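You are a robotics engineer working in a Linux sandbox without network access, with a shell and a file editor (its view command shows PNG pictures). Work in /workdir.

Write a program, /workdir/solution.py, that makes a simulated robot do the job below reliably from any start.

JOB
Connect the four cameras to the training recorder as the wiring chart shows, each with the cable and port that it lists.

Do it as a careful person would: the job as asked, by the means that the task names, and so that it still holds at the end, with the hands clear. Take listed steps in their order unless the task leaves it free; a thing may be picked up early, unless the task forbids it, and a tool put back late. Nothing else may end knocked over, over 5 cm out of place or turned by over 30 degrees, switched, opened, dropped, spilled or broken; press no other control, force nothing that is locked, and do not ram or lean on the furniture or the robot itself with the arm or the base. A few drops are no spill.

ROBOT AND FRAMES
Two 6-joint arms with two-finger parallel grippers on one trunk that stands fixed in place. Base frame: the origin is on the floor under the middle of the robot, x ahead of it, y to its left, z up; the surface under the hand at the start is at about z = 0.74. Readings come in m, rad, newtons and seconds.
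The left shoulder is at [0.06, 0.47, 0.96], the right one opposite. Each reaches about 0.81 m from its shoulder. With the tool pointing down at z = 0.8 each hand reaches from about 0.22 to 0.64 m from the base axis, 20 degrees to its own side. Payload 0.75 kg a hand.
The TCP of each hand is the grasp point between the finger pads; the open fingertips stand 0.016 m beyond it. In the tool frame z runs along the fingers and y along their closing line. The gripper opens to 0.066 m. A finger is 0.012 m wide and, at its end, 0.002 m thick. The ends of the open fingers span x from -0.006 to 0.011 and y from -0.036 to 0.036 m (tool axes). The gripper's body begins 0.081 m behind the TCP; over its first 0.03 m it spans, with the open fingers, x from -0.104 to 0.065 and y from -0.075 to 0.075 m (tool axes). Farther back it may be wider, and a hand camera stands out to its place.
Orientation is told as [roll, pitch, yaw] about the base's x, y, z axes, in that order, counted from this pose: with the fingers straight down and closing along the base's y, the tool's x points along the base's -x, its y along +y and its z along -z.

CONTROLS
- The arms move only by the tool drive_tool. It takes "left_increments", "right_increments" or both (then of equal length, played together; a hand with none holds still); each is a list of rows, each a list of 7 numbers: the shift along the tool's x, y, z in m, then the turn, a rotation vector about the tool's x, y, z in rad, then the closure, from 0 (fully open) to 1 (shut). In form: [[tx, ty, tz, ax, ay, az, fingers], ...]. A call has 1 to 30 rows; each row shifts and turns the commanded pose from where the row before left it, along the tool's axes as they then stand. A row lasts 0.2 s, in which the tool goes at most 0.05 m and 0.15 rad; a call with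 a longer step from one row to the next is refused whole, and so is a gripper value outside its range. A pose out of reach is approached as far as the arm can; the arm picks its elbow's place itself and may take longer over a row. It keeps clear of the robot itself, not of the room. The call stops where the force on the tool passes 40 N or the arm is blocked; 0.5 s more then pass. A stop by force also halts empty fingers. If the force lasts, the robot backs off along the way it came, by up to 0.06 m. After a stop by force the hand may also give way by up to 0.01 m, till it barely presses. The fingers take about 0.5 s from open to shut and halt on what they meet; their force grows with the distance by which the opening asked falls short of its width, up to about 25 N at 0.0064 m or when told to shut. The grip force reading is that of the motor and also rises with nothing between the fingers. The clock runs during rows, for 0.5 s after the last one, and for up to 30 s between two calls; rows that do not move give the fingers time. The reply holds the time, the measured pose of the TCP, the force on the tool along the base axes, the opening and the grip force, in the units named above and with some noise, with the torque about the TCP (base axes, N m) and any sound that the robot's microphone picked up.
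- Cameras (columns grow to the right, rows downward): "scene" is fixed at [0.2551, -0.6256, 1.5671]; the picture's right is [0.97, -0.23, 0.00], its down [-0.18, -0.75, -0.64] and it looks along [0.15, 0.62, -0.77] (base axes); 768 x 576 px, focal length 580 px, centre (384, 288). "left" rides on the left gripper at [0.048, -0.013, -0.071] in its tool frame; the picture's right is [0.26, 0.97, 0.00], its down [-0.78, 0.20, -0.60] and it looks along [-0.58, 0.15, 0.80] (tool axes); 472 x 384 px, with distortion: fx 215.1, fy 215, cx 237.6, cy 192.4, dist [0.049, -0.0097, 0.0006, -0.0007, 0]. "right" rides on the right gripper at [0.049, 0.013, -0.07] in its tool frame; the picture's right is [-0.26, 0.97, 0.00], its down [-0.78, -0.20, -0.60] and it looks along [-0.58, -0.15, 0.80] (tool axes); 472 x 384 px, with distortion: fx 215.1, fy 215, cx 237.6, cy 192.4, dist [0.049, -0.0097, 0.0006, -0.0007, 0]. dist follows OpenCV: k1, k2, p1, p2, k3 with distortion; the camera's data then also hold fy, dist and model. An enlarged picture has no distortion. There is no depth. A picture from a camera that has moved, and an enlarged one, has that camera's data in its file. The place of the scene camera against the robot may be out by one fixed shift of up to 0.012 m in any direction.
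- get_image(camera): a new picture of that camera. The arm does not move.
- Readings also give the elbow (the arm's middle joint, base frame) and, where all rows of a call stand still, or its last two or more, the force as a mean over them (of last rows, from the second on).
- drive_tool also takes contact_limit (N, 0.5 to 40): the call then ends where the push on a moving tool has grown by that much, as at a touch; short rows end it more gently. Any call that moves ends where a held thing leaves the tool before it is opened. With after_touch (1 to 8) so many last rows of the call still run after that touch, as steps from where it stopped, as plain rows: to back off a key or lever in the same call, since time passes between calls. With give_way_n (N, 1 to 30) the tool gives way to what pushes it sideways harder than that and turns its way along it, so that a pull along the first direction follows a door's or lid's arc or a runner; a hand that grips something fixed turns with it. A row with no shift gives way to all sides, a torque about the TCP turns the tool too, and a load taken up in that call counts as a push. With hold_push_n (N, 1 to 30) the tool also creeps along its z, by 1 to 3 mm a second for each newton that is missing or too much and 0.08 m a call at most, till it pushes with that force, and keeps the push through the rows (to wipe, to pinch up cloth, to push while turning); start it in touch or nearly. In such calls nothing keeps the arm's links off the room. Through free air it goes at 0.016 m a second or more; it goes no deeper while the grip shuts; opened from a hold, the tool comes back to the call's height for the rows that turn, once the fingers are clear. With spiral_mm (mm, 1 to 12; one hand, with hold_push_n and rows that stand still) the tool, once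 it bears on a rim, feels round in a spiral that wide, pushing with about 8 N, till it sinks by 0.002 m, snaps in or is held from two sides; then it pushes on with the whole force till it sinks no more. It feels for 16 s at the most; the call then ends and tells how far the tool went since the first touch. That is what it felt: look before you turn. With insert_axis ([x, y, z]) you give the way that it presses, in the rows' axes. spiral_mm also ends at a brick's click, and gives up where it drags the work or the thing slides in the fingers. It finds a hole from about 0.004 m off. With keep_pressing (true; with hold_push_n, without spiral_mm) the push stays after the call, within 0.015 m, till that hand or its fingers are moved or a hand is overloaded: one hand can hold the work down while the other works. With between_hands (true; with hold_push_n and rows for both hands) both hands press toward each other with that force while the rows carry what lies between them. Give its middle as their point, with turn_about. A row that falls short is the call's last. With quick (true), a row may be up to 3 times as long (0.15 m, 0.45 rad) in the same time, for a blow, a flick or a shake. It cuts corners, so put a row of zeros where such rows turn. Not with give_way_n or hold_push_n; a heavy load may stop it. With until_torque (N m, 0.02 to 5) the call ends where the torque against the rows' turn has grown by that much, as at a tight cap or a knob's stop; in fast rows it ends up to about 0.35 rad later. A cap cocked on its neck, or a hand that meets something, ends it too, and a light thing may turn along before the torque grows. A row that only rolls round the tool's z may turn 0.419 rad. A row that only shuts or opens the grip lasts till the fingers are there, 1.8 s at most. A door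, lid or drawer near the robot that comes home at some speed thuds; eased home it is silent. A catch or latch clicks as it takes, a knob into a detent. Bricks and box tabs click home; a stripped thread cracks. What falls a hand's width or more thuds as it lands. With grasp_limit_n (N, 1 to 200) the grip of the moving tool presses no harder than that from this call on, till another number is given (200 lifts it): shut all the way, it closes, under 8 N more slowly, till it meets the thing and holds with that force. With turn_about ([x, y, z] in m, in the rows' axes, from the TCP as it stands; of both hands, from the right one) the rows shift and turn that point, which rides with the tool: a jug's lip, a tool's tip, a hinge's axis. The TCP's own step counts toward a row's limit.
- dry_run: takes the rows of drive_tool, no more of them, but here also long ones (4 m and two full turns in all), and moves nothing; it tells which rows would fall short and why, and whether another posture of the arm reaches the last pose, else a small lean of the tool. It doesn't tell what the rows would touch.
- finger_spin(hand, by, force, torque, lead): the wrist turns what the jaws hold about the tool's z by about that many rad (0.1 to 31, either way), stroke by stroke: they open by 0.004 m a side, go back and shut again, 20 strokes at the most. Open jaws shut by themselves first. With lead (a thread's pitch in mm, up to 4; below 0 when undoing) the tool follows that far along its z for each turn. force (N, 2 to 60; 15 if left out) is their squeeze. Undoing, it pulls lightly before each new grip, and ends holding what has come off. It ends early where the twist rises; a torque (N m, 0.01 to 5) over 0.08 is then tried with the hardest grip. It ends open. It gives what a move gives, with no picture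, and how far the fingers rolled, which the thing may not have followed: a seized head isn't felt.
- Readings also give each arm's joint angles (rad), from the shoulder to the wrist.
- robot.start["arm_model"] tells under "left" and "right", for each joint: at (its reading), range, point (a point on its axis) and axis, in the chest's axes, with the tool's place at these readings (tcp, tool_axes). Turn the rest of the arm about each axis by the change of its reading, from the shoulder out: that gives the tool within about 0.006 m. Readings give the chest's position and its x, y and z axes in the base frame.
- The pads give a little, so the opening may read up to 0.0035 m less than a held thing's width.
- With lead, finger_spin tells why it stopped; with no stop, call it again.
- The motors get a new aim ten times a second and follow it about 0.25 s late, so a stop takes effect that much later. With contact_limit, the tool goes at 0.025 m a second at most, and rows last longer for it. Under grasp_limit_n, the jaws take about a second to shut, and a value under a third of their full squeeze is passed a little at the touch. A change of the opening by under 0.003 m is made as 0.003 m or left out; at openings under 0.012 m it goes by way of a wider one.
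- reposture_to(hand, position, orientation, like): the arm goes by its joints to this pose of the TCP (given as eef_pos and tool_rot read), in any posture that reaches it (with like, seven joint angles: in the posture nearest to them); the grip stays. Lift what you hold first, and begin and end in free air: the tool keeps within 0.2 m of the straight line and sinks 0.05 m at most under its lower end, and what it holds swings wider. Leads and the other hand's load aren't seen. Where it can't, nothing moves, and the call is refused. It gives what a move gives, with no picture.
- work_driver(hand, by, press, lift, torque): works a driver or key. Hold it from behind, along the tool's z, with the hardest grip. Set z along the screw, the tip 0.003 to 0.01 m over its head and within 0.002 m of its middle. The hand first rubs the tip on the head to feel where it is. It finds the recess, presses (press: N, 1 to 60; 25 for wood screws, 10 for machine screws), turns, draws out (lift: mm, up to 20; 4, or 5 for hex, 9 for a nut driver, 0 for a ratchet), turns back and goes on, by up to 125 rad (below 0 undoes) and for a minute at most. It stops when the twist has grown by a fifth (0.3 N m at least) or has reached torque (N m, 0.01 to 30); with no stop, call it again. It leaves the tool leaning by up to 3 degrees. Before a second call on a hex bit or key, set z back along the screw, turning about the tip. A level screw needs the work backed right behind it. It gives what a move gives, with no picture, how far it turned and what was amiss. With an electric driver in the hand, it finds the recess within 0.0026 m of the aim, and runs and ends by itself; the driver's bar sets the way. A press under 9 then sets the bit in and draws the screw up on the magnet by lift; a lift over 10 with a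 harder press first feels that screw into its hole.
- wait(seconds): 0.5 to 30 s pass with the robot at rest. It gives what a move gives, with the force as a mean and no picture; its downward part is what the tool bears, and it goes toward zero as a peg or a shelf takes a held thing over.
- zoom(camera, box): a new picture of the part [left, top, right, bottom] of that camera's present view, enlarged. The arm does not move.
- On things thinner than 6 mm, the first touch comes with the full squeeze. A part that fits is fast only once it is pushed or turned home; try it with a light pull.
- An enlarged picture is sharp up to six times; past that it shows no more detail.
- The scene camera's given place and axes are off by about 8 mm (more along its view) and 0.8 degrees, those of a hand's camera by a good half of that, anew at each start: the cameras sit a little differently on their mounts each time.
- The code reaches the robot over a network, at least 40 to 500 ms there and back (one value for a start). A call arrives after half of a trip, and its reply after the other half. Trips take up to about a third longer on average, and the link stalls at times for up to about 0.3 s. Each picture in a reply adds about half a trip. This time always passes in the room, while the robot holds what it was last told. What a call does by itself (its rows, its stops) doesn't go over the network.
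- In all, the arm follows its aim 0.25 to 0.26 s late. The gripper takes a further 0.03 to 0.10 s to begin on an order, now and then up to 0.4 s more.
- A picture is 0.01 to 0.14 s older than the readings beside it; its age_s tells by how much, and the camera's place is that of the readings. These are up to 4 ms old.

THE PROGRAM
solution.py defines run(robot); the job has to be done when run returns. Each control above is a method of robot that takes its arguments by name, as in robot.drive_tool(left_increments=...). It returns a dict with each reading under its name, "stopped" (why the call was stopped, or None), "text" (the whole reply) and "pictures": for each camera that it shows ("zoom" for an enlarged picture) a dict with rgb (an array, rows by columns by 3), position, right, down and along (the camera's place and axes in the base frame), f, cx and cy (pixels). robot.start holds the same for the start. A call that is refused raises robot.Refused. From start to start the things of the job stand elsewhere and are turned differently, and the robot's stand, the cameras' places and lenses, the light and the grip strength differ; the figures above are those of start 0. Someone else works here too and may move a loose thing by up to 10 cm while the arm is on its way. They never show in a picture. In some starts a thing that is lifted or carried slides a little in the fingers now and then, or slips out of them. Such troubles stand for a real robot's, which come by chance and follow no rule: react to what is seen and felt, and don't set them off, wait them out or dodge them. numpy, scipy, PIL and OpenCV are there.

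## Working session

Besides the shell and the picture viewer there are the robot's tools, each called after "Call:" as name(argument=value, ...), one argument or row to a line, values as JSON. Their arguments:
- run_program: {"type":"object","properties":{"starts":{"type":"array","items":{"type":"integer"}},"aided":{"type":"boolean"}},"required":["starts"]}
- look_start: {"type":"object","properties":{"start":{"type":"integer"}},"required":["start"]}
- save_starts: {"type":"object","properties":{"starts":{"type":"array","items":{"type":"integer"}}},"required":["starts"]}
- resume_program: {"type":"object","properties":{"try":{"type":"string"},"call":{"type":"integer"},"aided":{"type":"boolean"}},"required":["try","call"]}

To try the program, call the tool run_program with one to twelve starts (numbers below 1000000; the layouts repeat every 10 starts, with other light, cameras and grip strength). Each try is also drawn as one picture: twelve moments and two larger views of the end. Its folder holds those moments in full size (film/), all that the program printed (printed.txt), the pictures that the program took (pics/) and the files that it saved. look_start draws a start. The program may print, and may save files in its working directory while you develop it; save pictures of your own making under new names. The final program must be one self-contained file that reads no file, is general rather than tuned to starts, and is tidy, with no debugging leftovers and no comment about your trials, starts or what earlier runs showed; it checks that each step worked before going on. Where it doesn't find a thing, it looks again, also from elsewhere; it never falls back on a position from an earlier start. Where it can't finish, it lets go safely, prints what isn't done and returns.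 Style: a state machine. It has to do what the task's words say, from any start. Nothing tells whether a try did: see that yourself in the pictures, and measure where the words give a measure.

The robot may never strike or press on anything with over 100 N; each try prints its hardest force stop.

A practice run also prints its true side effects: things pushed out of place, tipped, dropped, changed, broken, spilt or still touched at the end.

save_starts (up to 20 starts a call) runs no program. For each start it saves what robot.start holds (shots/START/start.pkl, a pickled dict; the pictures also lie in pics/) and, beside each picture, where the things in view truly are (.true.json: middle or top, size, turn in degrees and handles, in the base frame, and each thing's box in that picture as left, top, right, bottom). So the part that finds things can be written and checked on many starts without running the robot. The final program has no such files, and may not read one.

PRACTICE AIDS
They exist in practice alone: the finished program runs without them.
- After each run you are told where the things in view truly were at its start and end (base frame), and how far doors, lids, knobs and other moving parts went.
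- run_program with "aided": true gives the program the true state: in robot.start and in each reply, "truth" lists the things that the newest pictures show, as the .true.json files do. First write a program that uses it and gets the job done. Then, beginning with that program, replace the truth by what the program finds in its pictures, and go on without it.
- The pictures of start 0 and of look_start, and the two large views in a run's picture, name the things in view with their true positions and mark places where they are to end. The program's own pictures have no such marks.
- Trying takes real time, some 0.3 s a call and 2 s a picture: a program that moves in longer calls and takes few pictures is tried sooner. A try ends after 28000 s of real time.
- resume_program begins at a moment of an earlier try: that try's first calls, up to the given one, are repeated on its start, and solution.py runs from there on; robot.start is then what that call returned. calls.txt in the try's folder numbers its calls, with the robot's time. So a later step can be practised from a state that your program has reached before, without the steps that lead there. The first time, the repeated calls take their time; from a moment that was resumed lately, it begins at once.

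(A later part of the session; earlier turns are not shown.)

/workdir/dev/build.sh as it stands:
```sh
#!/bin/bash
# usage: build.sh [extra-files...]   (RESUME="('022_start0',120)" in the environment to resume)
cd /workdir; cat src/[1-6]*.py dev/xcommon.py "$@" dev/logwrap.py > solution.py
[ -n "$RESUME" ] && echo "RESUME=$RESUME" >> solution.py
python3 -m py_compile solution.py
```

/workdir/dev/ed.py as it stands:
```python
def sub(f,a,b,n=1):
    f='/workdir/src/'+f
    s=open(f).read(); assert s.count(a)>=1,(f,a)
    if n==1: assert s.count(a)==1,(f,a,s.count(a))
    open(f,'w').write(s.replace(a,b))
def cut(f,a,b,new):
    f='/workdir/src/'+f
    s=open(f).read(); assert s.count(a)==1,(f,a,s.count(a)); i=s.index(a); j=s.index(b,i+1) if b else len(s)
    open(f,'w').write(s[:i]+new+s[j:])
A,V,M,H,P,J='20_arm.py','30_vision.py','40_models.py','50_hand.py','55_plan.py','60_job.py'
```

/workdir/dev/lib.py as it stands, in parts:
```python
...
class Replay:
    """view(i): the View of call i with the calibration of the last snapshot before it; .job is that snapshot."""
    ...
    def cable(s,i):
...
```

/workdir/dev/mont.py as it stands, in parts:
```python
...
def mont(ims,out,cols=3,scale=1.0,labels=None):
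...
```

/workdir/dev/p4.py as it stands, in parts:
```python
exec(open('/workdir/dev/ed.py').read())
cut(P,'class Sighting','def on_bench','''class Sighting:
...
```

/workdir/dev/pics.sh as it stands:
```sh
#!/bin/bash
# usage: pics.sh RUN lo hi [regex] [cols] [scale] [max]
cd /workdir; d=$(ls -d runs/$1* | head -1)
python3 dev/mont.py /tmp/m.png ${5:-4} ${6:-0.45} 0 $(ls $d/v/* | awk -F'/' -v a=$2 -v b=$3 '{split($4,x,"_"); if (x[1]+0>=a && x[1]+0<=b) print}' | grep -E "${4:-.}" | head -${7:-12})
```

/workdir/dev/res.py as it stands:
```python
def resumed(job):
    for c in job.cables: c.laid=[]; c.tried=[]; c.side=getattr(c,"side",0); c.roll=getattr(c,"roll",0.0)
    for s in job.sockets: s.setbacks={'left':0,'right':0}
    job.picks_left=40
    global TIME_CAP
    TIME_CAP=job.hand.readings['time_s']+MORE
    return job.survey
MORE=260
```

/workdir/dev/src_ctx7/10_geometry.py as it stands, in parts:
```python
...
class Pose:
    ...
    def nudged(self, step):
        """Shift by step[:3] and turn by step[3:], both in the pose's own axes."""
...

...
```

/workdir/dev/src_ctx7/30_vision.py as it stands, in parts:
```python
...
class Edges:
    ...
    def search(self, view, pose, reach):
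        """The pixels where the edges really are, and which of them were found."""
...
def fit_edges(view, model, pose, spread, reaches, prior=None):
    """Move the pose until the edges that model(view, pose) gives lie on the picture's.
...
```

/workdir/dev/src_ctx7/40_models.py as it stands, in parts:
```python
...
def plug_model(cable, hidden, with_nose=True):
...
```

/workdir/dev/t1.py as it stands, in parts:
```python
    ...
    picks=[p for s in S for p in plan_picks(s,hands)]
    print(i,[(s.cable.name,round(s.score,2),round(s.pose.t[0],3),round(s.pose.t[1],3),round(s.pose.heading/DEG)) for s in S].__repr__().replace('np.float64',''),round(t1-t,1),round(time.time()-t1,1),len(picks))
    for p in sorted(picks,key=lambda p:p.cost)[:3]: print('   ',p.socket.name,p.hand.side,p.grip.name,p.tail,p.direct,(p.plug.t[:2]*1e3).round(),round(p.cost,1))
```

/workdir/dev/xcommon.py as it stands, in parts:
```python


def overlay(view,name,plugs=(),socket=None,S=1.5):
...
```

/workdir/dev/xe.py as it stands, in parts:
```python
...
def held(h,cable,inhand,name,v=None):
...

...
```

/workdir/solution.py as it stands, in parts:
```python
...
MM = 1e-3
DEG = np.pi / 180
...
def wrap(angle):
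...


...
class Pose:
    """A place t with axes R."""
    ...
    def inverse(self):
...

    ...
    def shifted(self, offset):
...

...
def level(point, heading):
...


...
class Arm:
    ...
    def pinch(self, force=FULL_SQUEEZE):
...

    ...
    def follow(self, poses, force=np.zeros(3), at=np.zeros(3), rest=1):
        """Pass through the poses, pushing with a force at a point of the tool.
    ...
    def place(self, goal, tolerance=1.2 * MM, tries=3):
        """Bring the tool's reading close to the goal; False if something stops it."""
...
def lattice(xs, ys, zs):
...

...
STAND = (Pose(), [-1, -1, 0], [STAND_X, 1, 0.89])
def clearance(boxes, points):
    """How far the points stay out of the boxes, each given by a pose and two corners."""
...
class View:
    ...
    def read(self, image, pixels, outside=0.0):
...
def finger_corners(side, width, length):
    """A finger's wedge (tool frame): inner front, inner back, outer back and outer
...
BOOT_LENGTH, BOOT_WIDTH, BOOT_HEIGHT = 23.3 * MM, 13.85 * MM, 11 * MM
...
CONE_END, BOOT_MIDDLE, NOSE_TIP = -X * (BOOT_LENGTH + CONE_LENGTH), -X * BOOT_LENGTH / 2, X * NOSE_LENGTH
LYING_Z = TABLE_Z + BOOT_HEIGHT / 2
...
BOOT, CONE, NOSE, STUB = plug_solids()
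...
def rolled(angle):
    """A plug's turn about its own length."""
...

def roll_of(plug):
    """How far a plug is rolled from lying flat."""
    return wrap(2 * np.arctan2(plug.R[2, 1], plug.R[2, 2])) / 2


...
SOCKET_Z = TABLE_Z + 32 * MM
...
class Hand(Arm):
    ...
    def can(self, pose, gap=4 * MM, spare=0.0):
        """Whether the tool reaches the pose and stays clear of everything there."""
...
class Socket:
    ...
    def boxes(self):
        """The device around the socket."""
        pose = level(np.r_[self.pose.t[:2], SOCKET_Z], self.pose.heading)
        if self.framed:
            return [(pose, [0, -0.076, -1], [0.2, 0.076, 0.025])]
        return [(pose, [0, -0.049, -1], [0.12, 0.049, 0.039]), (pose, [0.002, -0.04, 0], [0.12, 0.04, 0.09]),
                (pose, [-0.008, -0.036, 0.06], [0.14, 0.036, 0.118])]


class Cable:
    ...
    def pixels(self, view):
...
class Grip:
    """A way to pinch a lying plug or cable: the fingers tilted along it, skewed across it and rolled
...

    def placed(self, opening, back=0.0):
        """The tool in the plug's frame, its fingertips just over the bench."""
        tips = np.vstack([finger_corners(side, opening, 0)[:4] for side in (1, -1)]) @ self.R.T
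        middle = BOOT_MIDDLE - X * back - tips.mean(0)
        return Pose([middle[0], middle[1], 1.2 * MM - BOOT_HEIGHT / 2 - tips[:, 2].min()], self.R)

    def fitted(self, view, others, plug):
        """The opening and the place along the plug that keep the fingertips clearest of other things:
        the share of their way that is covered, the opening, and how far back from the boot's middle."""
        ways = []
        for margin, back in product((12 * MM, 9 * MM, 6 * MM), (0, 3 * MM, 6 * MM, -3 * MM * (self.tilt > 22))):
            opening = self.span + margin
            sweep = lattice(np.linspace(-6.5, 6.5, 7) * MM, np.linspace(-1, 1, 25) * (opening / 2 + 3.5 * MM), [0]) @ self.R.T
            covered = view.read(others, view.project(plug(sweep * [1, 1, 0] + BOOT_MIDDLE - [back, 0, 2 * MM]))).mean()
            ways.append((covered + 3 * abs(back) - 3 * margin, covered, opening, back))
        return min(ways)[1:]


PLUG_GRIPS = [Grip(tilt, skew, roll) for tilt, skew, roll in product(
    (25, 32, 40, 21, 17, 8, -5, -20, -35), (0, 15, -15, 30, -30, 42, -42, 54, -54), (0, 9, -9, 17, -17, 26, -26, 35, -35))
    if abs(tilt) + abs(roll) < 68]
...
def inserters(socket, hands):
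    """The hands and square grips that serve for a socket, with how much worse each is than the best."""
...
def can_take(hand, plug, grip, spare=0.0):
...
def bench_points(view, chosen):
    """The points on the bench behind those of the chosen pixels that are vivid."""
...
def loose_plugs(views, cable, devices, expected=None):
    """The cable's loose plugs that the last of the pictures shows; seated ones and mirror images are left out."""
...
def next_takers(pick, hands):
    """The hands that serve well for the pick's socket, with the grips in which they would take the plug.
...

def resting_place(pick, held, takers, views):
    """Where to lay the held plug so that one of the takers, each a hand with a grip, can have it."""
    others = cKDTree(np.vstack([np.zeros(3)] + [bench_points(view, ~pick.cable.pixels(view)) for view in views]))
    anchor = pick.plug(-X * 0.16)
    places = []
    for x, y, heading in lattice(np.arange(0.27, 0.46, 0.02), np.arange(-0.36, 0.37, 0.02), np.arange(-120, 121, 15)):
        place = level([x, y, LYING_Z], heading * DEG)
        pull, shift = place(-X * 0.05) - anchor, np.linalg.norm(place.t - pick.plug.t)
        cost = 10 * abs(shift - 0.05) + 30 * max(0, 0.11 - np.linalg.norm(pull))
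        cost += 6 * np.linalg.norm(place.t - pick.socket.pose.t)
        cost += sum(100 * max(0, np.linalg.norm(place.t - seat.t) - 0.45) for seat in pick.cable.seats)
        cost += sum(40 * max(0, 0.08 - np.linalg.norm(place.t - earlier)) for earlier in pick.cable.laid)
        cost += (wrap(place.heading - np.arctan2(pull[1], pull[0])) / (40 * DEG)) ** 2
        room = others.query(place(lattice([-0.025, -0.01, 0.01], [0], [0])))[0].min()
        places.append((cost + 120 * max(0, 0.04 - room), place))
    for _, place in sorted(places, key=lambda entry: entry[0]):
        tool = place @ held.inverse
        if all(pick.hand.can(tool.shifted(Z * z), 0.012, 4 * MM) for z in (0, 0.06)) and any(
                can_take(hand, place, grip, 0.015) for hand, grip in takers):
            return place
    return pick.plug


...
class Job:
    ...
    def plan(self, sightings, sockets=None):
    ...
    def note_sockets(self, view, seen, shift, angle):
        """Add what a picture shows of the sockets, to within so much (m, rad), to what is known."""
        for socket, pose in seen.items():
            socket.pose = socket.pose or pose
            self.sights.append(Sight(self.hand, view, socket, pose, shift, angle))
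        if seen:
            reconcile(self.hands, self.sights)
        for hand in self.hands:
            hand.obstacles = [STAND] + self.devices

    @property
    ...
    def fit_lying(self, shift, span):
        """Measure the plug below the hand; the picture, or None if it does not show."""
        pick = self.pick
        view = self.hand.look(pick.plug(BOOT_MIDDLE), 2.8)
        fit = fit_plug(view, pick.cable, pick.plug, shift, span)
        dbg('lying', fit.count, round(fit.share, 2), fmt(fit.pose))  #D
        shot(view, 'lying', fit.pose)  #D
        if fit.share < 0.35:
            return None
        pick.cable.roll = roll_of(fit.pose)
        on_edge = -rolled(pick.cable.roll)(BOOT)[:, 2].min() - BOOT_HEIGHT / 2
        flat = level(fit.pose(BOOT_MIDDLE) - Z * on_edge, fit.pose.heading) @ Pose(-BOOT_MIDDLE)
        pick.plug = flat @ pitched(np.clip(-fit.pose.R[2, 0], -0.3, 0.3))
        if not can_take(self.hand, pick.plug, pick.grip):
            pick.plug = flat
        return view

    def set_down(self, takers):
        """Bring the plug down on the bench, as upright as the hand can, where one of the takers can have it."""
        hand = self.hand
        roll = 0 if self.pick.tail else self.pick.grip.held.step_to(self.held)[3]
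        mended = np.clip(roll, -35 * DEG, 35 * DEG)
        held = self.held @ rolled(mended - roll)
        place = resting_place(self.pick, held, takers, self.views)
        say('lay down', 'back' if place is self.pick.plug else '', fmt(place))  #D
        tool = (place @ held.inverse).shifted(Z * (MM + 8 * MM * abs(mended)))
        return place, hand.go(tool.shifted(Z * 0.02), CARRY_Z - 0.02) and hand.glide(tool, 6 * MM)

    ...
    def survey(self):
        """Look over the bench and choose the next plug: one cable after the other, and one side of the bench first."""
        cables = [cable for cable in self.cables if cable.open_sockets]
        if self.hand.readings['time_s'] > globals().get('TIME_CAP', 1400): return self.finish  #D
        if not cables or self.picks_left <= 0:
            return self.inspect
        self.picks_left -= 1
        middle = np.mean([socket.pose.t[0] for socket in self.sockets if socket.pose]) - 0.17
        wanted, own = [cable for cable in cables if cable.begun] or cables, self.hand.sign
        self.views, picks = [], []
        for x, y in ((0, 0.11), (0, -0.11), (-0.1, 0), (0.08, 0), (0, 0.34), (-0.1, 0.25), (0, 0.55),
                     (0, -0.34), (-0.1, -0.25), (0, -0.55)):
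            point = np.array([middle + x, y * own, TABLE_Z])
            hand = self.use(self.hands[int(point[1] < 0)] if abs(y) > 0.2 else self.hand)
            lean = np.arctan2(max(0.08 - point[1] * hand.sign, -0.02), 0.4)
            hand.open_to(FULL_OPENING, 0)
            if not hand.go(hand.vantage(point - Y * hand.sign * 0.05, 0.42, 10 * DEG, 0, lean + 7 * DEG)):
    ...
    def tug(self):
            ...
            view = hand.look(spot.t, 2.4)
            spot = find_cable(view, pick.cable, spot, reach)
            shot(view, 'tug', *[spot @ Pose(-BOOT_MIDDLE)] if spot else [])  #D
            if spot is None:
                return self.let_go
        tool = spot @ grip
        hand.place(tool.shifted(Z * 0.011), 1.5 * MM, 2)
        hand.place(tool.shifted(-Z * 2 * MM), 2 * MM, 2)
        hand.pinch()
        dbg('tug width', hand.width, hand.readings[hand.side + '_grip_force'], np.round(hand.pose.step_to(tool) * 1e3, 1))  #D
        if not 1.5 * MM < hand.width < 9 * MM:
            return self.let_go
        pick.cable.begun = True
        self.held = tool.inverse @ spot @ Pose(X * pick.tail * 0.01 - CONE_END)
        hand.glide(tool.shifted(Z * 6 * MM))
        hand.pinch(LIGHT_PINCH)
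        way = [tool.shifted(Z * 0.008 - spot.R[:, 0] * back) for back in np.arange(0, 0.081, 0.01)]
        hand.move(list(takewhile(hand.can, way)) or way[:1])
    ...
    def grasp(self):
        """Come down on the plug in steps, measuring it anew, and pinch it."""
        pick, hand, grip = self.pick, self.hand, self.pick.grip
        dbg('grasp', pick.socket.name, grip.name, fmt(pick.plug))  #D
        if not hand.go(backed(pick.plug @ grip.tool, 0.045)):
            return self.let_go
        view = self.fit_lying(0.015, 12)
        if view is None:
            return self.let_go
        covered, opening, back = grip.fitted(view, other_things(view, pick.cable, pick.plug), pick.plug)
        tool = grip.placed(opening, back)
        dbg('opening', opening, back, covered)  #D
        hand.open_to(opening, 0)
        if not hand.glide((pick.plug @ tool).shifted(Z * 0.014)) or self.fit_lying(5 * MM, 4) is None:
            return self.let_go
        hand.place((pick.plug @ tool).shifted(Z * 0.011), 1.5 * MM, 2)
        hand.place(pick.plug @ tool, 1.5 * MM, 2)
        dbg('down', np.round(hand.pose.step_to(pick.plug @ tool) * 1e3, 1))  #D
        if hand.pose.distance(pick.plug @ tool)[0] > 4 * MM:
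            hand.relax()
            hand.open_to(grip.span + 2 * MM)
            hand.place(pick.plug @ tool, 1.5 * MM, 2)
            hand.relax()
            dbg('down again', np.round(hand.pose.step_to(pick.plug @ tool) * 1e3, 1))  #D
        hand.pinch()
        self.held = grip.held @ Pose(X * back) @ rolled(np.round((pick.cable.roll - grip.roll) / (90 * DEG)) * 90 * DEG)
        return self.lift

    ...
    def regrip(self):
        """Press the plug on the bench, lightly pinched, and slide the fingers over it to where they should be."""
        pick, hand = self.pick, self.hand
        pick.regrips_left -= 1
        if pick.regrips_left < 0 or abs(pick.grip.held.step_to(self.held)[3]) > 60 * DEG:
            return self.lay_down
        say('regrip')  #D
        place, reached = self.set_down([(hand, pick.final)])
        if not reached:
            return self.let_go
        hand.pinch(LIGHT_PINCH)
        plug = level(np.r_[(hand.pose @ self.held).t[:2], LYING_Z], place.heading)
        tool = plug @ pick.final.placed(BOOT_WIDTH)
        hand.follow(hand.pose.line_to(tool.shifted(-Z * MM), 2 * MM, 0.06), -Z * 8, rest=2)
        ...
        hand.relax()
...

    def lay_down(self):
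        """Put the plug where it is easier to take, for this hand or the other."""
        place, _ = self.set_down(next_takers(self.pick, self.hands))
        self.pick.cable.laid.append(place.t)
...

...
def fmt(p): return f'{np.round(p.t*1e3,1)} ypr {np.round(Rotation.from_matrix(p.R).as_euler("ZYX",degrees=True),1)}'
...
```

View /tmp/m.png

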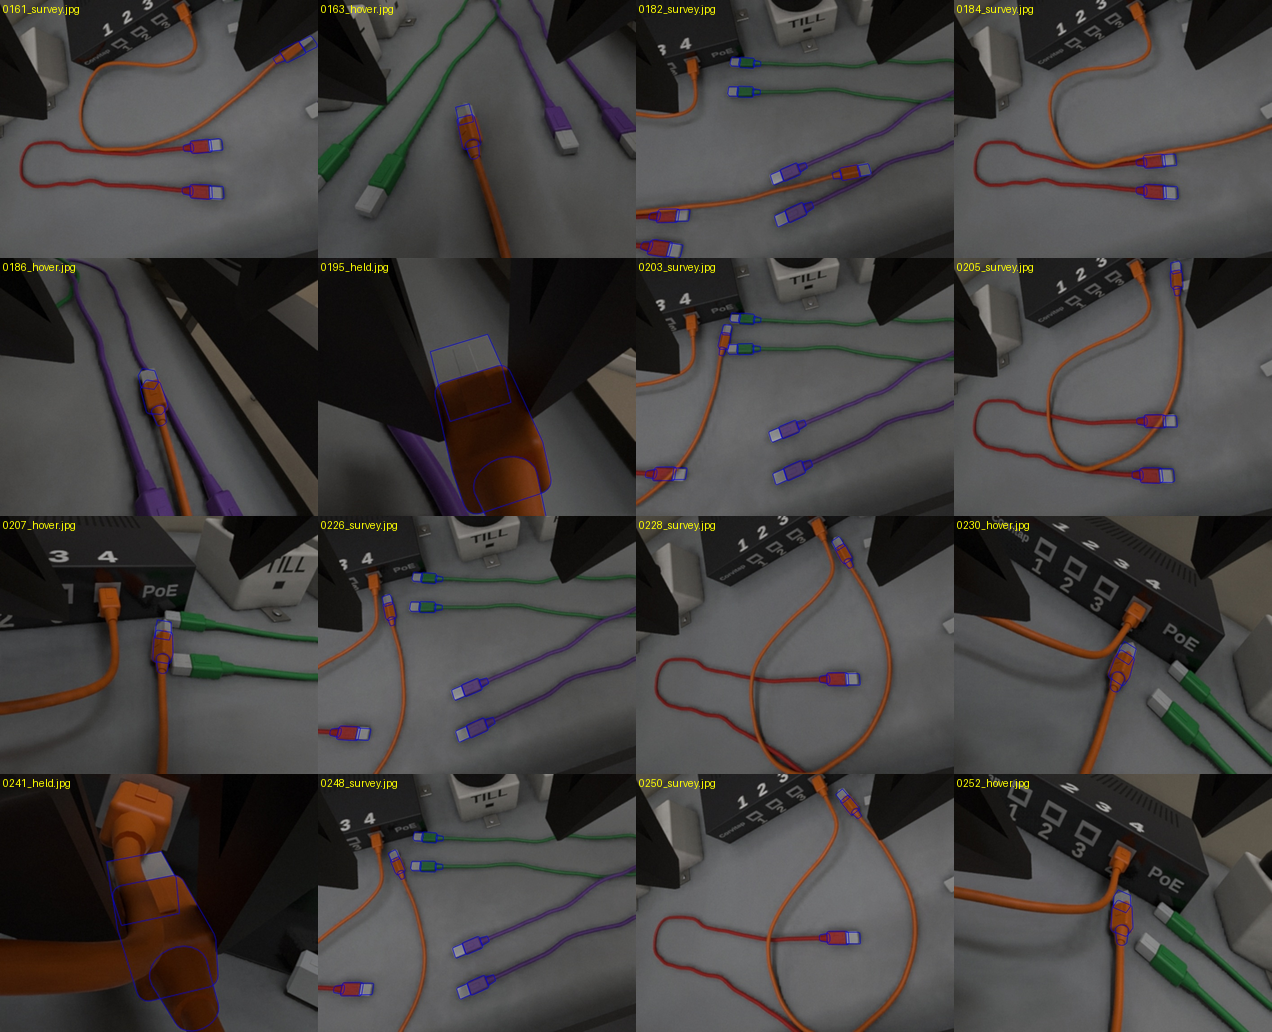

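View /workdir/runs/035_start104/film.png

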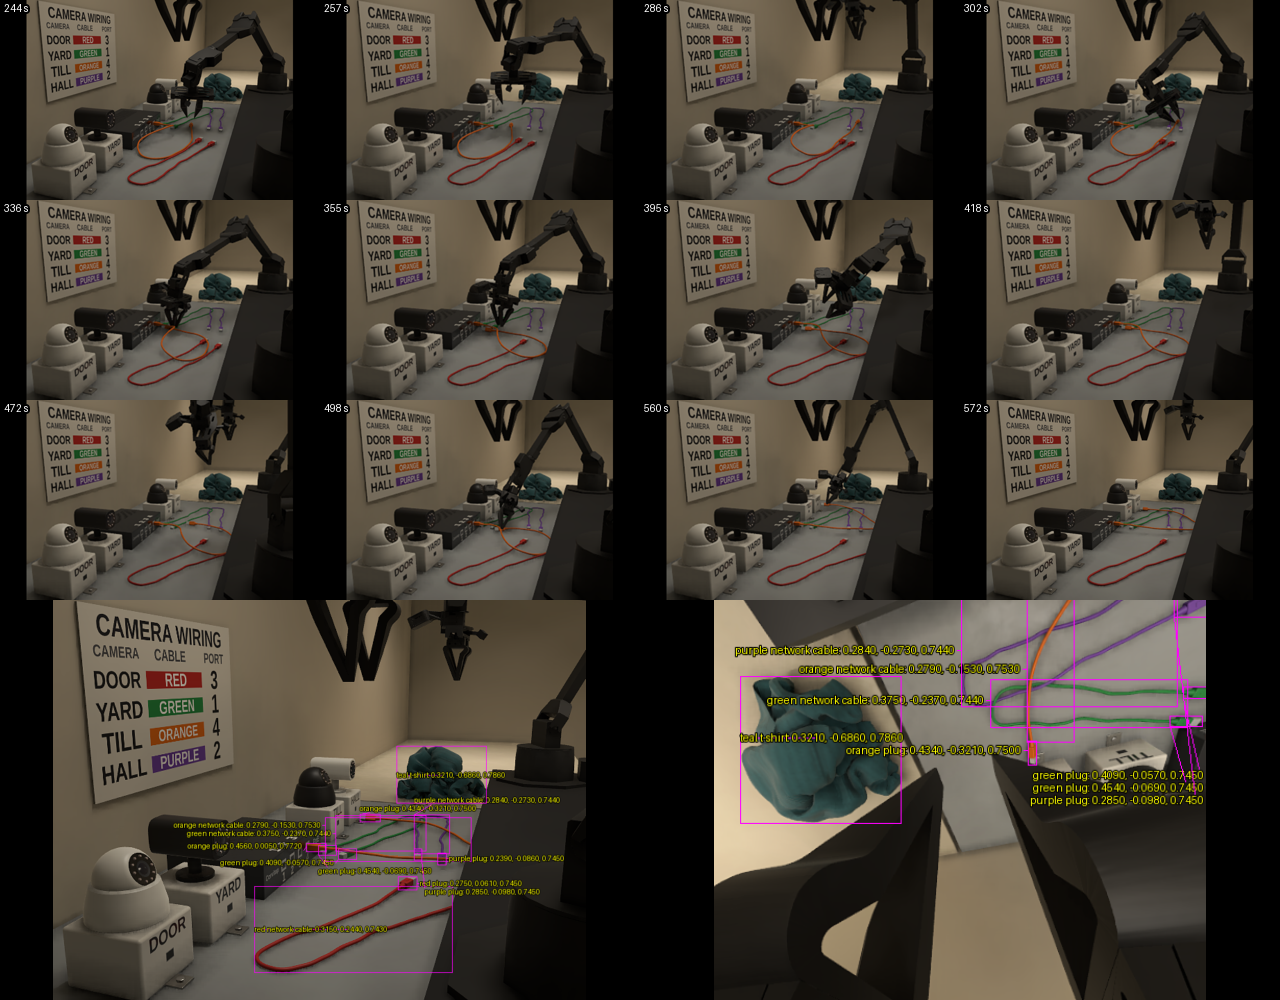

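```bash
cd /workdir; cat > /tmp/e.py <<'E'
exec(open('/workdir/dev/ed.py').read())
cut(P,'    def placed(','    def fitted(','''    def placed(self, opening, back=0.0, roll=0.0):
        """The tool, its fingertips just over the bench, in the frame that the plug would have if it were not rolled."""
        tips = np.vstack([finger_corners(side, opening, 0)[:4] for side in (1, -1)]) @ self.R.T
        height, closing = 1.2 * MM - BOOT_HEIGHT / 2 - tips[:, 2].min(), self.R[:, 1]
        middle = BOOT_MIDDLE - X * back - tips.mean(0)
        middle += closing * closing[2] * (on_edge(roll) - height - tips[:, 2].mean()) / (1 - closing[2] ** 2)
        return Pose([middle[0], middle[1], height], self.R)

''')
sub(M,'''def roll_of(plug):''','''def on_edge(roll):
    """How much higher a plug lies for being rolled."""
    return -rolled(roll)(BOOT)[:, 2].min() - BOOT_HEIGHT / 2


def roll_of(plug):''')
sub(J,'''        on_edge = -rolled(pick.cable.roll)(BOOT)[:, 2].min() - BOOT_HEIGHT / 2
''','')
sub(J,"- Z * on_edge,","- Z * on_edge(pick.cable.roll),")
sub(P,"(0, 9, -9, 17, -17, 26, -26, 35, -35))","(0, 9, -9, 17, -17, 26, -26, 35, -35, 44, -44))")
sub(J,"tool = grip.placed(opening, back)","tool = grip.placed(opening, back, pick.cable.roll)")
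sub(J,'''        hand.pinch()
        self.held = grip.held @ Pose(X * back)''','''        if grip.roll:
            hand.follow([pick.plug @ grip.placed(BOOT_WIDTH - 3 * MM, back, pick.cable.roll)], -Z * 3, rest=0)
        hand.pinch()
        self.held = grip.held @ Pose(X * back)''')
sub(H,'''        """The device around the socket."""
        pose = level(np.r_[self.pose.t[:2], SOCKET_Z], self.pose.heading)
        if self.framed:
            return [(pose, [0, -0.076, -1], [0.2, 0.076, 0.025])]
        return [(pose, [0, -0.049, -1], [0.12, 0.049, 0.039]), (pose, [0.002, -0.04, 0], [0.12, 0.04, 0.09]),
                (pose, [-0.008, -0.036, 0.06], [0.14, 0.036, 0.118])]
''','''        """The device around the socket, and the plug in it."""
        pose = level(np.r_[self.pose.t[:2], SOCKET_Z], self.pose.heading)
        plug = [(pose, [-0.045, -0.007, -0.007], [0, 0.007, 0.006])] * self.filled
        if self.framed:
            return plug + [(pose, [0, -0.076, -1], [0.2, 0.076, 0.025])]
        return plug + [(pose, [0, -0.049, -1], [0.12, 0.049, 0.039]), (pose, [0.002, -0.04, 0], [0.12, 0.04, 0.09]),
                       (pose, [-0.008, -0.036, 0.06], [0.14, 0.036, 0.118])]
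''')
sub(J,'''        for hand in self.hands:
            hand.obstacles = [STAND] + self.devices
''','''        self.note_obstacles()

    def note_obstacles(self):
        for hand in self.hands:
            hand.obstacles = [STAND] + self.devices
''')
sub(J,'''        self.picks_left -= 1
        middle''','''        self.picks_left -= 1
        self.note_obstacles()
        middle''')
cut(P,'def resting_place',None,'''def room_around(pick, views):
    """A function that tells how far other cables, and the seated end of its own, stay from the plug at some place."""
    points = [np.zeros(3)] + [bench_points(view, ~pick.cable.pixels(view)) for view in views]
    for view, seat in product(views, pick.cable.seats):
        own = bench_points(view, pick.cable.pixels(view))
        points.append(own[np.linalg.norm(own - seat.t, axis=1) < 0.12])
    others, plug = cKDTree(np.vstack(points)), lattice([-0.025, -0.01, 0.01], [0], [0])
    return lambda place: others.query(place(plug))[0].min()


def resting_places(pick, views):
    """Places to leave the plug at, the best first: clear, on the way to its socket, and in line with its cable."""
    def cost(place):
        pull, shift = place(-X * 0.05) - pick.plug(-X * 0.16), np.linalg.norm(place.t - pick.plug.t)
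        return (10 * abs(shift - 0.05) + 6 * np.linalg.norm(place.t - pick.socket.pose.t)
                + 30 * max(0, 0.11 - np.linalg.norm(pull)) + 120 * max(0, 0.04 - room(place))
                + (wrap(place.heading - np.arctan2(pull[1], pull[0])) / (40 * DEG)) ** 2
                + sum(100 * max(0, np.linalg.norm(place.t - seat.t) - 0.45) for seat in pick.cable.seats)
                + sum(40 * max(0, 0.08 - np.linalg.norm(place.t - earlier)) for earlier in pick.cable.laid))

    room = room_around(pick, views)
    return sorted((level([x, y, LYING_Z], heading * DEG) for x, y, heading in lattice(
        np.arange(0.27, 0.46, 0.02), np.arange(-0.36, 0.37, 0.02), np.arange(-120, 121, 15))), key=cost)


def nearby_places(pick, views):
    """Places to press the plug on the bench at, the best first: just clear, and near where it lay."""
    room, shifts = room_around(pick, views), np.arange(-0.15, 0.151, 0.015)
    places = [(20 * np.hypot(x, y) + abs(angle) / 40, level(np.r_[pick.plug.t[:2] + [x, y], LYING_Z], pick.plug.heading + angle * DEG))
              for x, y, angle in lattice(shifts, shifts, np.arange(-90, 91, 15))]
    return [place for _, place in sorted(places, key=lambda entry: entry[0] + 400 * max(0, 0.018 - room(entry[1])))]


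def can_leave(hand, held, place, takers):
    """Whether the hand can set the plug down there, and one of the takers, each a hand with a grip, can have it."""
    tool = place @ held.inverse
    return (clearance(hand.obstacles, place(np.array([NOSE_TIP, CONE_END]) + Z * 0.025)) > 0.03
            and all(hand.can(tool.shifted(Z * z), 0.012, 4 * MM) for z in (0, 0.06))
            and any(can_take(taker, place, grip, 0.012) for taker, grip in takers))
''')
sub(J,'''    def set_down(self, takers):
        """Bring the plug down on the bench, as upright as the hand can, where one of the takers can have it."""''','''    def set_down(self, places, takers):
        """Bring the plug down, as upright as the hand can, at the first of the places that suits one of the takers.
        Gives the place, and whether it got there."""''')
sub(J,"place = resting_place(self.pick, held, takers, self.views)","place = next((place for place in places if can_leave(hand, held, place, takers)), self.pick.plug)")
sub(J,"self.set_down([(hand, pick.final)])","self.set_down(nearby_places(pick, self.views), [(hand, pick.final)])")
sub(J,"self.set_down(next_takers(self.pick, self.hands))","self.set_down(resting_places(self.pick, self.views), next_takers(self.pick, self.hands))")
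E
python3 /tmp/e.py; cat > dev/undef.py <<'E'
import ast,builtins
s=open('/workdir/solution.py').read(); t=ast.parse(s)
d={n.id for n in ast.walk(t) if isinstance(n,ast.Name) and isinstance(n.ctx,ast.Store)}|{n.name for n in ast.walk(t) if isinstance(n,(ast.FunctionDef,ast.ClassDef,ast.ExceptHandler))}|{a.arg for n in ast.walk(t) if isinstance(n,ast.arguments) for a in n.args+n.kwonlyargs+[x for x in (n.vararg,n.kwarg) if x]}|{(a.asname or a.name) for n in ast.walk(t) if isinstance(n,(ast.Import,ast.ImportFrom)) for a in n.names}
u={n.id for n in ast.walk(t) if isinstance(n,ast.Name)}-d-set(dir(builtins))-{'RESUME','resumed'}
if u: print('UNDEFINED',u)
E
echo 'python3 dev/undef.py' >> dev/build.sh
cat > dev/c4.py <<'E'
exec(open('/workdir/dev/lib.py').read())
import time
R=Replay('035_start104'); vs=[R.view(i) for i in (182,184,186)]; J=R.job; c=[c for c in J.cables if c.name=='orange'][0]
J.note_obstacles(); J.views=vs
S=loose_plugs(vs,c,J.devices); print([(fmt(s.pose),s.roll/DEG) for s in S]); c.roll=S[0].roll
t=time.time(); picks=sorted(J.plan(S),key=lambda p:p.cost); print(time.time()-t,[(p.hand.side[0],p.grip.name,p.tail,p.final and p.final.tilt,round(p.cost,1)) for p in picks[:5]])
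p=picks[0]
for f,tk in ((nearby_places,[(p.hand,p.final)]),(resting_places,next_takers(p,J.hands))):
    t=time.time(); pl=f(p,vs); print(fmt(next(q for q in pl if can_leave(p.hand,p.grip.held,q,tk))),time.time()-t)
g=Grip(25,0,-35)
for o in (.026,.011): 
    T=g.placed(o,0,-45*DEG); print((Pose(Z*on_edge(-45*DEG))@rolled(-35*DEG)).inverse(T(np.array([3,0,16])*MM))*1e3)
print(Grip(25).tool(np.array([3,0,16])*MM)*1e3)
for s in J.sockets: s.filled=s.framed
J.note_obstacles()
for s in J.sockets:
    f=s.filled; s.filled=False; J.note_obstacles(); print(s.name[4:],sorted((round(c,1),h.side[0],g.tilt) for (h,g),c in inserters(s,J.hands).items())[:3]); s.filled=f
E
python3 dev/c4.py 2>&1 | sed 's/np.float64//g' | cut -c1-250
```

```text
[('[ 267.4 -176.4  745.5] ypr [-92.   0.   0.]', (-34.0299705603393))]
0.10066056251525879 [('r', (25, 0, -35), 0, 25, (-74.9)), ('r', (25, 0, -26), 0, 25, (-74.8)), ('r', (21, 0, -35), 0, 21, (-74.6)), ('r', (21, 0, -26), 0, 21, (-74.5)), ('r', (25, 0, -17), 0, 25, (-74.3))]
[ 327.4 -176.4  745.5] ypr [-92.   0.   0.] 0.1819162368774414
[ 350.  -160.   745.5] ypr [-45.   0.   0.] 0.31082630157470703
[-11.6  -0.    4.2]
[-11.6   0.   -1. ]
[-11.6  -0.   -2.2]
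purple cable's camera [((0.0), 'r', 25), ((0.3), 'r', 21), ((3.6), 'r', 32)]
purple cable's recorder port [((0.0), 'l', 25), ((0.3), 'l', 21), ((0.6), 'l', 32)]
orange cable's camera [((0.0), 'r', 25), ((0.3), 'r', 21), ((0.6), 'r', 32)]
orange cable's recorder port [((0.0), 'l', 32), ((0.4), 'l', 40), ((0.4), 'r', 40)]
green cable's camera [((0.0), 'l', 25), ((0.3), 'l', 21), ((0.6), 'l', 32)]
green cable's recorder port [((0.0), 'l', 25), ((0.3), 'l', 21), ((0.6), 'l', 32)]
red cable's camera [((0.0), 'l', 21)]
red cable's recorder port [((0.0), 'l', 25), ((0.3), 'l', 21), ((0.6), 'l', 32)]
```

```bash
cd /workdir; sed -i 's/MORE=260/MORE=150/' dev/res.py; RESUME="[('031_start104',157)]" dev/build.sh dev/res.py
```

```text
(no output)
```

Call:
resume_program(
  try="runs/031_start104",
  call=157,
)

```text
start 104: the program ran to its end; ended at 400 s after 103 calls; force stops 0; side effects: none; picture: runs/036_start104/film.png
truly, at the start (base frame, m): red network cable middle [0.334, 0.234, 0.743]; red plug middle [0.247, 0.072, 0.745], turned 160.0 degrees; red plug middle [0.292, 0.055, 0.745], turned 160.0 degrees; green network cable middle [0.375, -0.237, 0.744]; green plug middle [0.406, -0.057, 0.745], turned -16.0 degrees; green plug middle [0.454, -0.069, 0.745], turned -18.0 degrees; orange network cable middle [0.483, 0.288, 0.805]; orange plug middle [0.391, 0.163, 0.746], turned 162.0 degrees; orange plug middle [0.436, 0.148, 0.746], turned 161.0 degrees; purple network cable middle [0.281, -0.269, 0.744]; purple plug middle [0.239, -0.085, 0.745], turned 7.0 degrees; purple plug middle [0.283, -0.091, 0.745], turned 5.0 degrees
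truly, at the end (base frame, m): red network cable middle [0.328, 0.236, 0.743]; red plug middle [0.247, 0.072, 0.745], turned 160.0 degrees; red plug middle [0.284, 0.059, 0.745], turned 166.0 degrees; green network cable middle [0.375, -0.237, 0.744]; green plug middle [0.406, -0.057, 0.745], turned -16.0 degrees; green plug middle [0.454, -0.069, 0.745], turned -18.0 degrees; orange network cable middle [0.288, -0.047, 0.762]; orange plug middle [0.457, -0.175, 0.772], turned -90.0 degrees; orange plug middle [0.457, 0.006, 0.772], turned -90.0 degrees; purple network cable middle [0.281, -0.269, 0.744]; purple plug middle [0.24, -0.086, 0.746], turned 8.0 degrees; purple plug middle [0.283, -0.09, 0.745], turned 6.0 degrees; teal t-shirt middle [0.321, -0.686, 0.786], its own corners (two of the hem, then the upper outer ends) [[0.364, -0.588, 0.742], [0.345, -0.62, 0.741], [0.281, -0.59, 0.771], [0.296, -0.59, 0.744]], the middle of its top edge [0.3, -0.745, 0.819], 12% lying open
Not done: the purple cable's camera is not connected.
Not done: the purple cable's recorder port is not connected.
Not done: the green cable's camera is not connected.
Not done: the green cable's recorder port is not connected.
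Not done: the red cable's camera is not connected.
Not done: the red cable's recorder port is not connected.
```

```bash
cd /workdir; python3 dev/brief.py 036 | cut -c1-140 | head -20; grep -E "hover|held|slid|lying|down|width" runs/036*/dbg.txt | cut -c1-130 | head -30
```

```text
== 036_start104
161 Oc R (25,0,0) d25 [.355 -.092] -76
163 tug Oc R 1 (8,0,0) [.361 -.099] -72. w.0032 >(35.-12.-15.)
183 Oc R (25,0,-26) d25 [.337 -.133] -36 g l >(33.-20.-45.)
206 Oc R (25,0,-35) d25 [.33 -.199] -44 g l e not home [4.3 -.2 -.3] e HOME
[163] hover [(0.2, 'roll', -45)]
[170] tug width 0.0032 27.9 [-0.4  1.9 -1.8 -1.7  3.5  4.4]
[173] -- lay_down t 270 cpu 4
[173] ## lay down  [ 350.  -120.   745.5] ypr [-15.   0.   0.]
[185] hover [(0, 'roll', -55)]
[187] lying 98 0.92 [ 340.4 -136.   747.7] ypr [-35.4   5.8 -55.4]
[189] lying 133 0.9 [ 340.4 -135.7  747.9] ypr [-35.4   5.9 -55. ]
[192] down [-0.3  0.4  0.3 -4.8 -4.6 -0.1]
[194] width 0.0128
[196] held 63 0.37 [ 2.8  0.7 -2.7] ypr [ 0.9 -6.5 -5. ] w 0.0128
[196] held 72 0.41 [ 2.2  1.1 -1.8] ypr [  2.6 -12.6  -3.3] w 0.0128
[196] -- lay_down t 303 cpu 8
[196] ## lay down  [ 330.  -200.   745.5] ypr [-45.   0.   0.]
[208] hover [(0, 'roll', -35)]
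[210] lying 128 1.0 [ 332.8 -202.3  747.8] ypr [-46.7   2.5 -47. ]
[212] lying 141 0.99 [ 332.8 -201.9  748.7] ypr [-47.    2.9 -46.7]
[214] down [ 0.9  0.1  0.3 -1.3 -5.9 -4.2]
[216] width 0.013
[218] held 156 0.88 [-0.   0.3 -0.9] ypr [ 0.2 -1.5  4.2] w 0.013
[221] held 103 1.0 [-0.2  0.3 -0.8] ypr [ 0.  -1.6  3.9] w 0.013
[243] held 102 1.0 [-0.4  0.  -0.8] ypr [-0.3 -3.   2.2] w 0.013
```

```bash
cd /workdir; dev/pics.sh 036 187 243 "lying|held|stuck" 4 0.45 8;  awk -F'[][]' '$2>=221 && $2<=250' runs/036*/dbg.txt | grep -E "enter|shove|socket" | cut -c1-170 | head -16
```

```text
[221] socket 0.96 59 1.0 [ 474.5 -174.1  771.1] ypr [0.6 0.2 0. ] tip [-25.9   6.8  -3.6]
[223] socket 0.96 64 1.0 [ 474.6 -173.9  771.5] ypr [0.7 0.2 0.1] tip [-12.1   3.3  -3.2]
[223] -- enter t 341 cpu 11
[229] enter [-3.8  1.   5. ] [0.2 1.1 3. ] [0.2 1.1 3. ] [ 0.5  2.4 -0.6] [ 1.6  0.3 -0. ] [ 3.9  0.  -0.1]
[230] shove 5 [ 6.3 -0.1 -0.1] [0.1 0.1 0.3] [-16.2, -9.8, 3.9]
[231] shove 6 [ 7.6  0.1 -0.1] [0.1 0.1 0.3] [-21.3, -12.1, 6.5]
[232] shove 10 [ 8.3  0.3 -0.4] [-0.   0.1  0.1] [-23.1, -8.9, 6.0]
[233] shove 14 [ 9.7  0.6 -0.3] [0.1 0.  0.1] [-35.1, -16.2, 8.1]
[234] shove 18 [ 9.5  0.1 -0. ] [-0.1  0.1 -0. ] [-12.2, -6.3, 1.4]
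[235] shove 22 [ 9.6  0.4 -0.1] [-0.1  0.   0.2] [-13.2, -3.0, 2.1]
[236] shove 26 [ 9.9  0.4 -0.1] [-0.   0.1  0.1] [-18.6, -4.1, 0.7]
[239] shove -5 [-19.6   7.4  -2.7] [-0.   1.8  0.4] [10.6, 9.4, -5.0]
[243] socket 0.97 52 1.0 [ 474.5 -173.6  771. ] ypr [ 0.6  0.2 -0. ] tip [-41.9  12.7   0.4]
[245] socket 0.97 61 1.0 [ 474.  -174.2  771.4] ypr [0.5 0.2 0. ] tip [-17.3   3.8  -3.7]
[245] -- enter t 375 cpu 11
[249] enter [-5.1 -0.1  3.8] [ 0.5 -0.4  2.7] [ 0.5 -0.3  2.5] [ 2.4 -0.1 -0.2]
```

View /tmp/m.png

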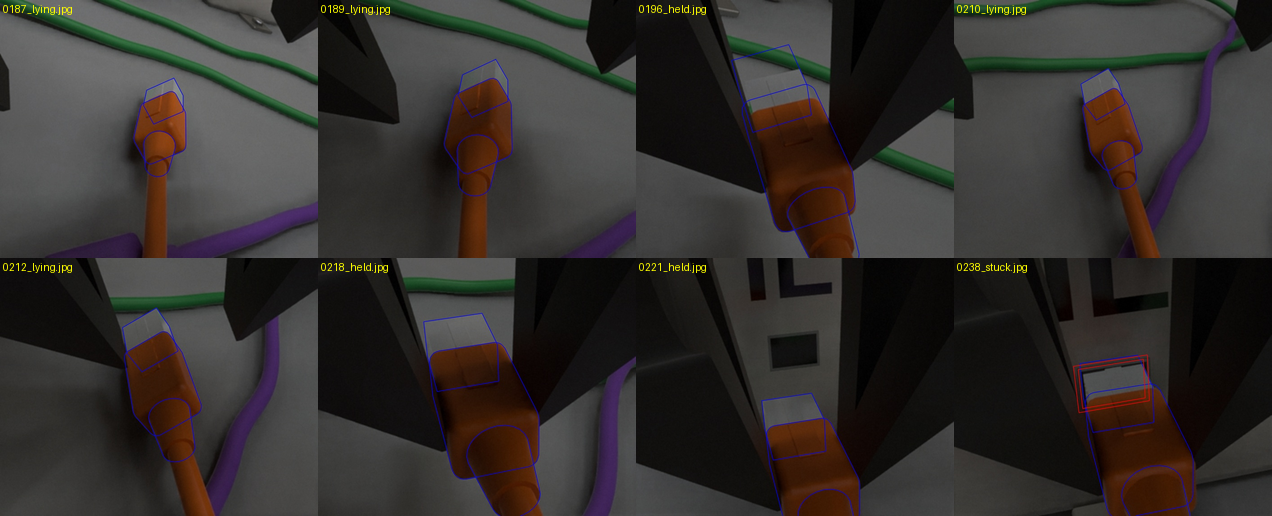

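```bash
cd /workdir; cat > dev/c5.py <<'E'
exec(open('/workdir/dev/lib.py').read())
import re,time
ims=[]
for run in sys.argv[1:]:
    R=Replay(run)
    H={}
    for n,t in R.lines:
        if t.startswith('held'): H[n]=t
    for n,t in H.items():
        if float(t.split()[2])>0.75: continue
        v=R.view(n); c=R.cable(n); tilt=int(re.search(r'\((-?\d+),',[t for m,t in R.lines if m<=n and t.startswith('grasp')][-1]).group(1))
        held=Grip(tilt).held; model=plug_model(c,v.near_finger)
        starts=[np.r_[x*MM,0,z*MM,0,p,0] for x in(-5,0,5) for z in (0,-4) for p in(-.25,0,.25,.5)]+[np.r_[0,0,0,r,0,0] for r in(-.75,-.4,.4,.75,1.57)]
        F=[fit_edges(v,model,v.tool@held.nudged(s),[3*MM]*3+[.08,.15,.08],(14,10,7,5,3,2,2)) for s in starts]
        k=int(np.argmax([f.count for f in F])); f=F[k]
        f2=fit_edges(v,model,f.pose,[3*MM]*3+[.08,.15,.08],(10,7,5,3,2,2))
        print(run[-3:],n,t.split()[1:3],t.split()[-1],'->',f.count,round(f.share,2),f2.count,round(f2.share,2),np.round(starts[k][[0,2,3,4]]*[1e3,1e3,1,1],2),fmt(held.inverse@v.tool.inverse@f2.pose))
        overlay(v,f'/tmp/o{len(ims)}',[f2.pose]); ims.append(f'/tmp/o{len(ims)}.jpg')
mont([cv2.imread(i) for i in ims[:12]],'/tmp/m.png',4,0.42)
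E
python3 dev/c5.py 036_start104 035_start104 033_start102 031_start101 031_start102 031_start104 2>&1 | cut -c1-170 | head -30
```

```text
104 196 ['72', '0.41'] 0.0128 -> 137 0.83 137 0.83 [ 0. -4.  0.  0.] [ 3.1  0.  -6. ] ypr [-0.2 -1.  -0.4]
104 241 ['105', '0.7'] 0.013 -> 105 0.7 105 0.7 [ 0. -4.  0.  0.] [ 4.8  0.8 -5.6] ypr [1.6 2.5 2.5]
102 233 ['35', '0.2'] 0.0127 -> 97 0.6 96 0.6 [-5. -4.  0.  0.] [-5.6  0.3 -7.1] ypr [ 0.2  1.2 -0.4]
102 259 ['116', '0.63'] 0.0128 -> 115 0.62 115 0.62 [-5.   0.   0.  -0.2] [-3.4 -0.  -0.3] ypr [ 0.1  0.7 -0.3]
101 80 ['131', '0.72'] 0.013 -> 131 0.72 128 0.69 [ 5.   0.   0.  -0.2] [2.8 0.  0.8] ypr [ 0.1  0.8 -0.7]
101 228 ['121', '0.71'] 0.013 -> 123 0.72 121 0.71 [5.  0.  0.  0.2] [-0.1  0.1  0.6] ypr [-0.1  0.3  0.1]
102 350 ['124', '0.71'] 0.0128 -> 125 0.71 124 0.71 [0.  0.  0.  0.2] [-0.1 -0.  -0.4] ypr [ 0.2  0.3 -0. ]
102 372 ['33', '0.24'] 0.0242 -> 38 0.17 39 0.17 [0.  0.  0.8 0. ] [ 1.1  1.  -1.8] ypr [-3.  -1.4 41.5]
102 608 ['89', '0.69'] 0.013 -> 89 0.69 88 0.69 [5. 0. 0. 0.] [ 2.   0.4 -0.6] ypr [ 1.7 -0.1  0.4]
102 612 ['76', '0.7'] 0.013 -> 78 0.72 77 0.7 [0. 0. 0. 0.] [ 1.8  0.5 -0.6] ypr [ 1.8 -0.  -0.1]
104 174 ['77', '0.39'] 0.0158 -> 165 0.85 165 0.85 [ 0.   0.  -0.8  0. ] [ 0.2  0.2 -2.1] ypr [  0.2  -0.  -50.8]
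104 197 ['62', '0.32'] 0.016 -> 152 0.79 152 0.78 [ 0.   0.  -0.8  0. ] [ 1.9  0.2 -2.6] ypr [  0.1  -1.  -46. ]
104 218 ['64', '0.33'] 0.0162 -> 150 0.74 150 0.74 [ 0.   0.  -0.8  0. ] [ 1.2  0.1 -1.8] ypr [ -0.1  -0.1 -45.7]
104 260 ['28', '0.16'] 0.0099 -> 54 0.34 55 0.35 [-5. -4.  0.  0.] [-5.6  0.3 -3. ] ypr [2.3 2.  3.6]
104 301 ['63', '0.32'] 0.0158 -> 167 0.85 166 0.84 [ 0.   0.  -0.8  0. ] [ 1.7  0.2 -2.1] ypr [  0.   -0.9 -49.9]
104 324 ['38', '0.22'] 0.0101 -> 62 0.41 62 0.41 [ 0. -4.  0.  0.] [ 2.7  1.7 -4.9] ypr [ 3.1 -1.8 -1.5]
104 366 ['84', '0.54'] 0.013 -> 86 0.55 86 0.55 [ 0.  -4.   0.   0.2] [-0.9  0.7 -4.4] ypr [1.4 1.2 4.9]
104 390 ['54', '0.42'] 0.013 -> 109 0.91 108 0.89 [ 5.  -4.   0.   0.2] [ 6.4 -0.6 -3.8] ypr [-1.4  0.9 -3.1]
104 411 ['110', '0.72'] 0.0128 -> 111 0.72 110 0.72 [-5.   0.   0.   0.2] [-0.7 -0.1 -0.5] ypr [0.3 1.6 0. ]
104 480 ['97', '0.69'] 0.0128 -> 97 0.69 97 0.69 [-5.  0.  0.  0.] [-0.4  0.   0.6] ypr [0.2 0.8 0.3]
104 516 ['89', '0.61'] 0.0101 -> 127 0.86 126 0.86 [0.  0.  1.6 0. ] [ 1. -0. -0.] ypr [-0.2 -0.2 88.5]
104 549 ['85', '0.44'] 0.0155 -> 181 0.91 181 0.91 [ 0.   0.  -0.8  0. ] [ 1.5  0.2 -0.5] ypr [  0.2  -1.1 -54.9]
104 572 ['50', '0.28'] 0.0101 -> 100 0.71 99 0.7 [0.  0.  1.6 0. ] [ 1.8 -0.2 -6.2] ypr [-0.3  0.  87.5]
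104 593 ['43', '0.26'] 0.0099 -> 43 0.26 45 0.27 [-5.  0.  0.  0.] [-7.  -1.2 -0.5] ypr [-0.5  1.  -3.2]
104 615 ['51', '0.31'] 0.0099 -> 51 0.31 52 0.31 [-5.  0.  0.  0.] [-6.6 -1.3 -0.4] ypr [-0.8  0.8 -3.7]
104 636 ['62', '0.33'] 0.0162 -> 148 0.75 149 0.76 [ 0.   0.  -0.8  0. ] [ 1.3  0.1 -3.2] ypr [ -0.3  -0.4 -42.9]
104 659 ['41', '0.26'] 0.0099 -> 55 0.34 55 0.35 [-5. -4.  0.  0.] [-4.5 -0.5 -2.9] ypr [ 0.7  1.7 -0.6]
104 682 ['38', '0.23'] 0.0099 -> 58 0.36 58 0.36 [-5. -4.  0.  0.] [-5.4  0.6 -2.3] ypr [1.2 1.8 9.8]
104 705 ['0', '0.0'] 0.0 -> 0 0.0 0 0.0 [-5.   0.   0.  -0.2] [-5.  0.  0.] ypr [ -0.  -14.3   0. ]
104 727 ['42', '0.25'] 0.0101 -> 65 0.41 65 0.41 [-5.  -4.   0.  -0.2] [-6.6  1.  -2.5] ypr [ 1.8  0.9 12.4]
```

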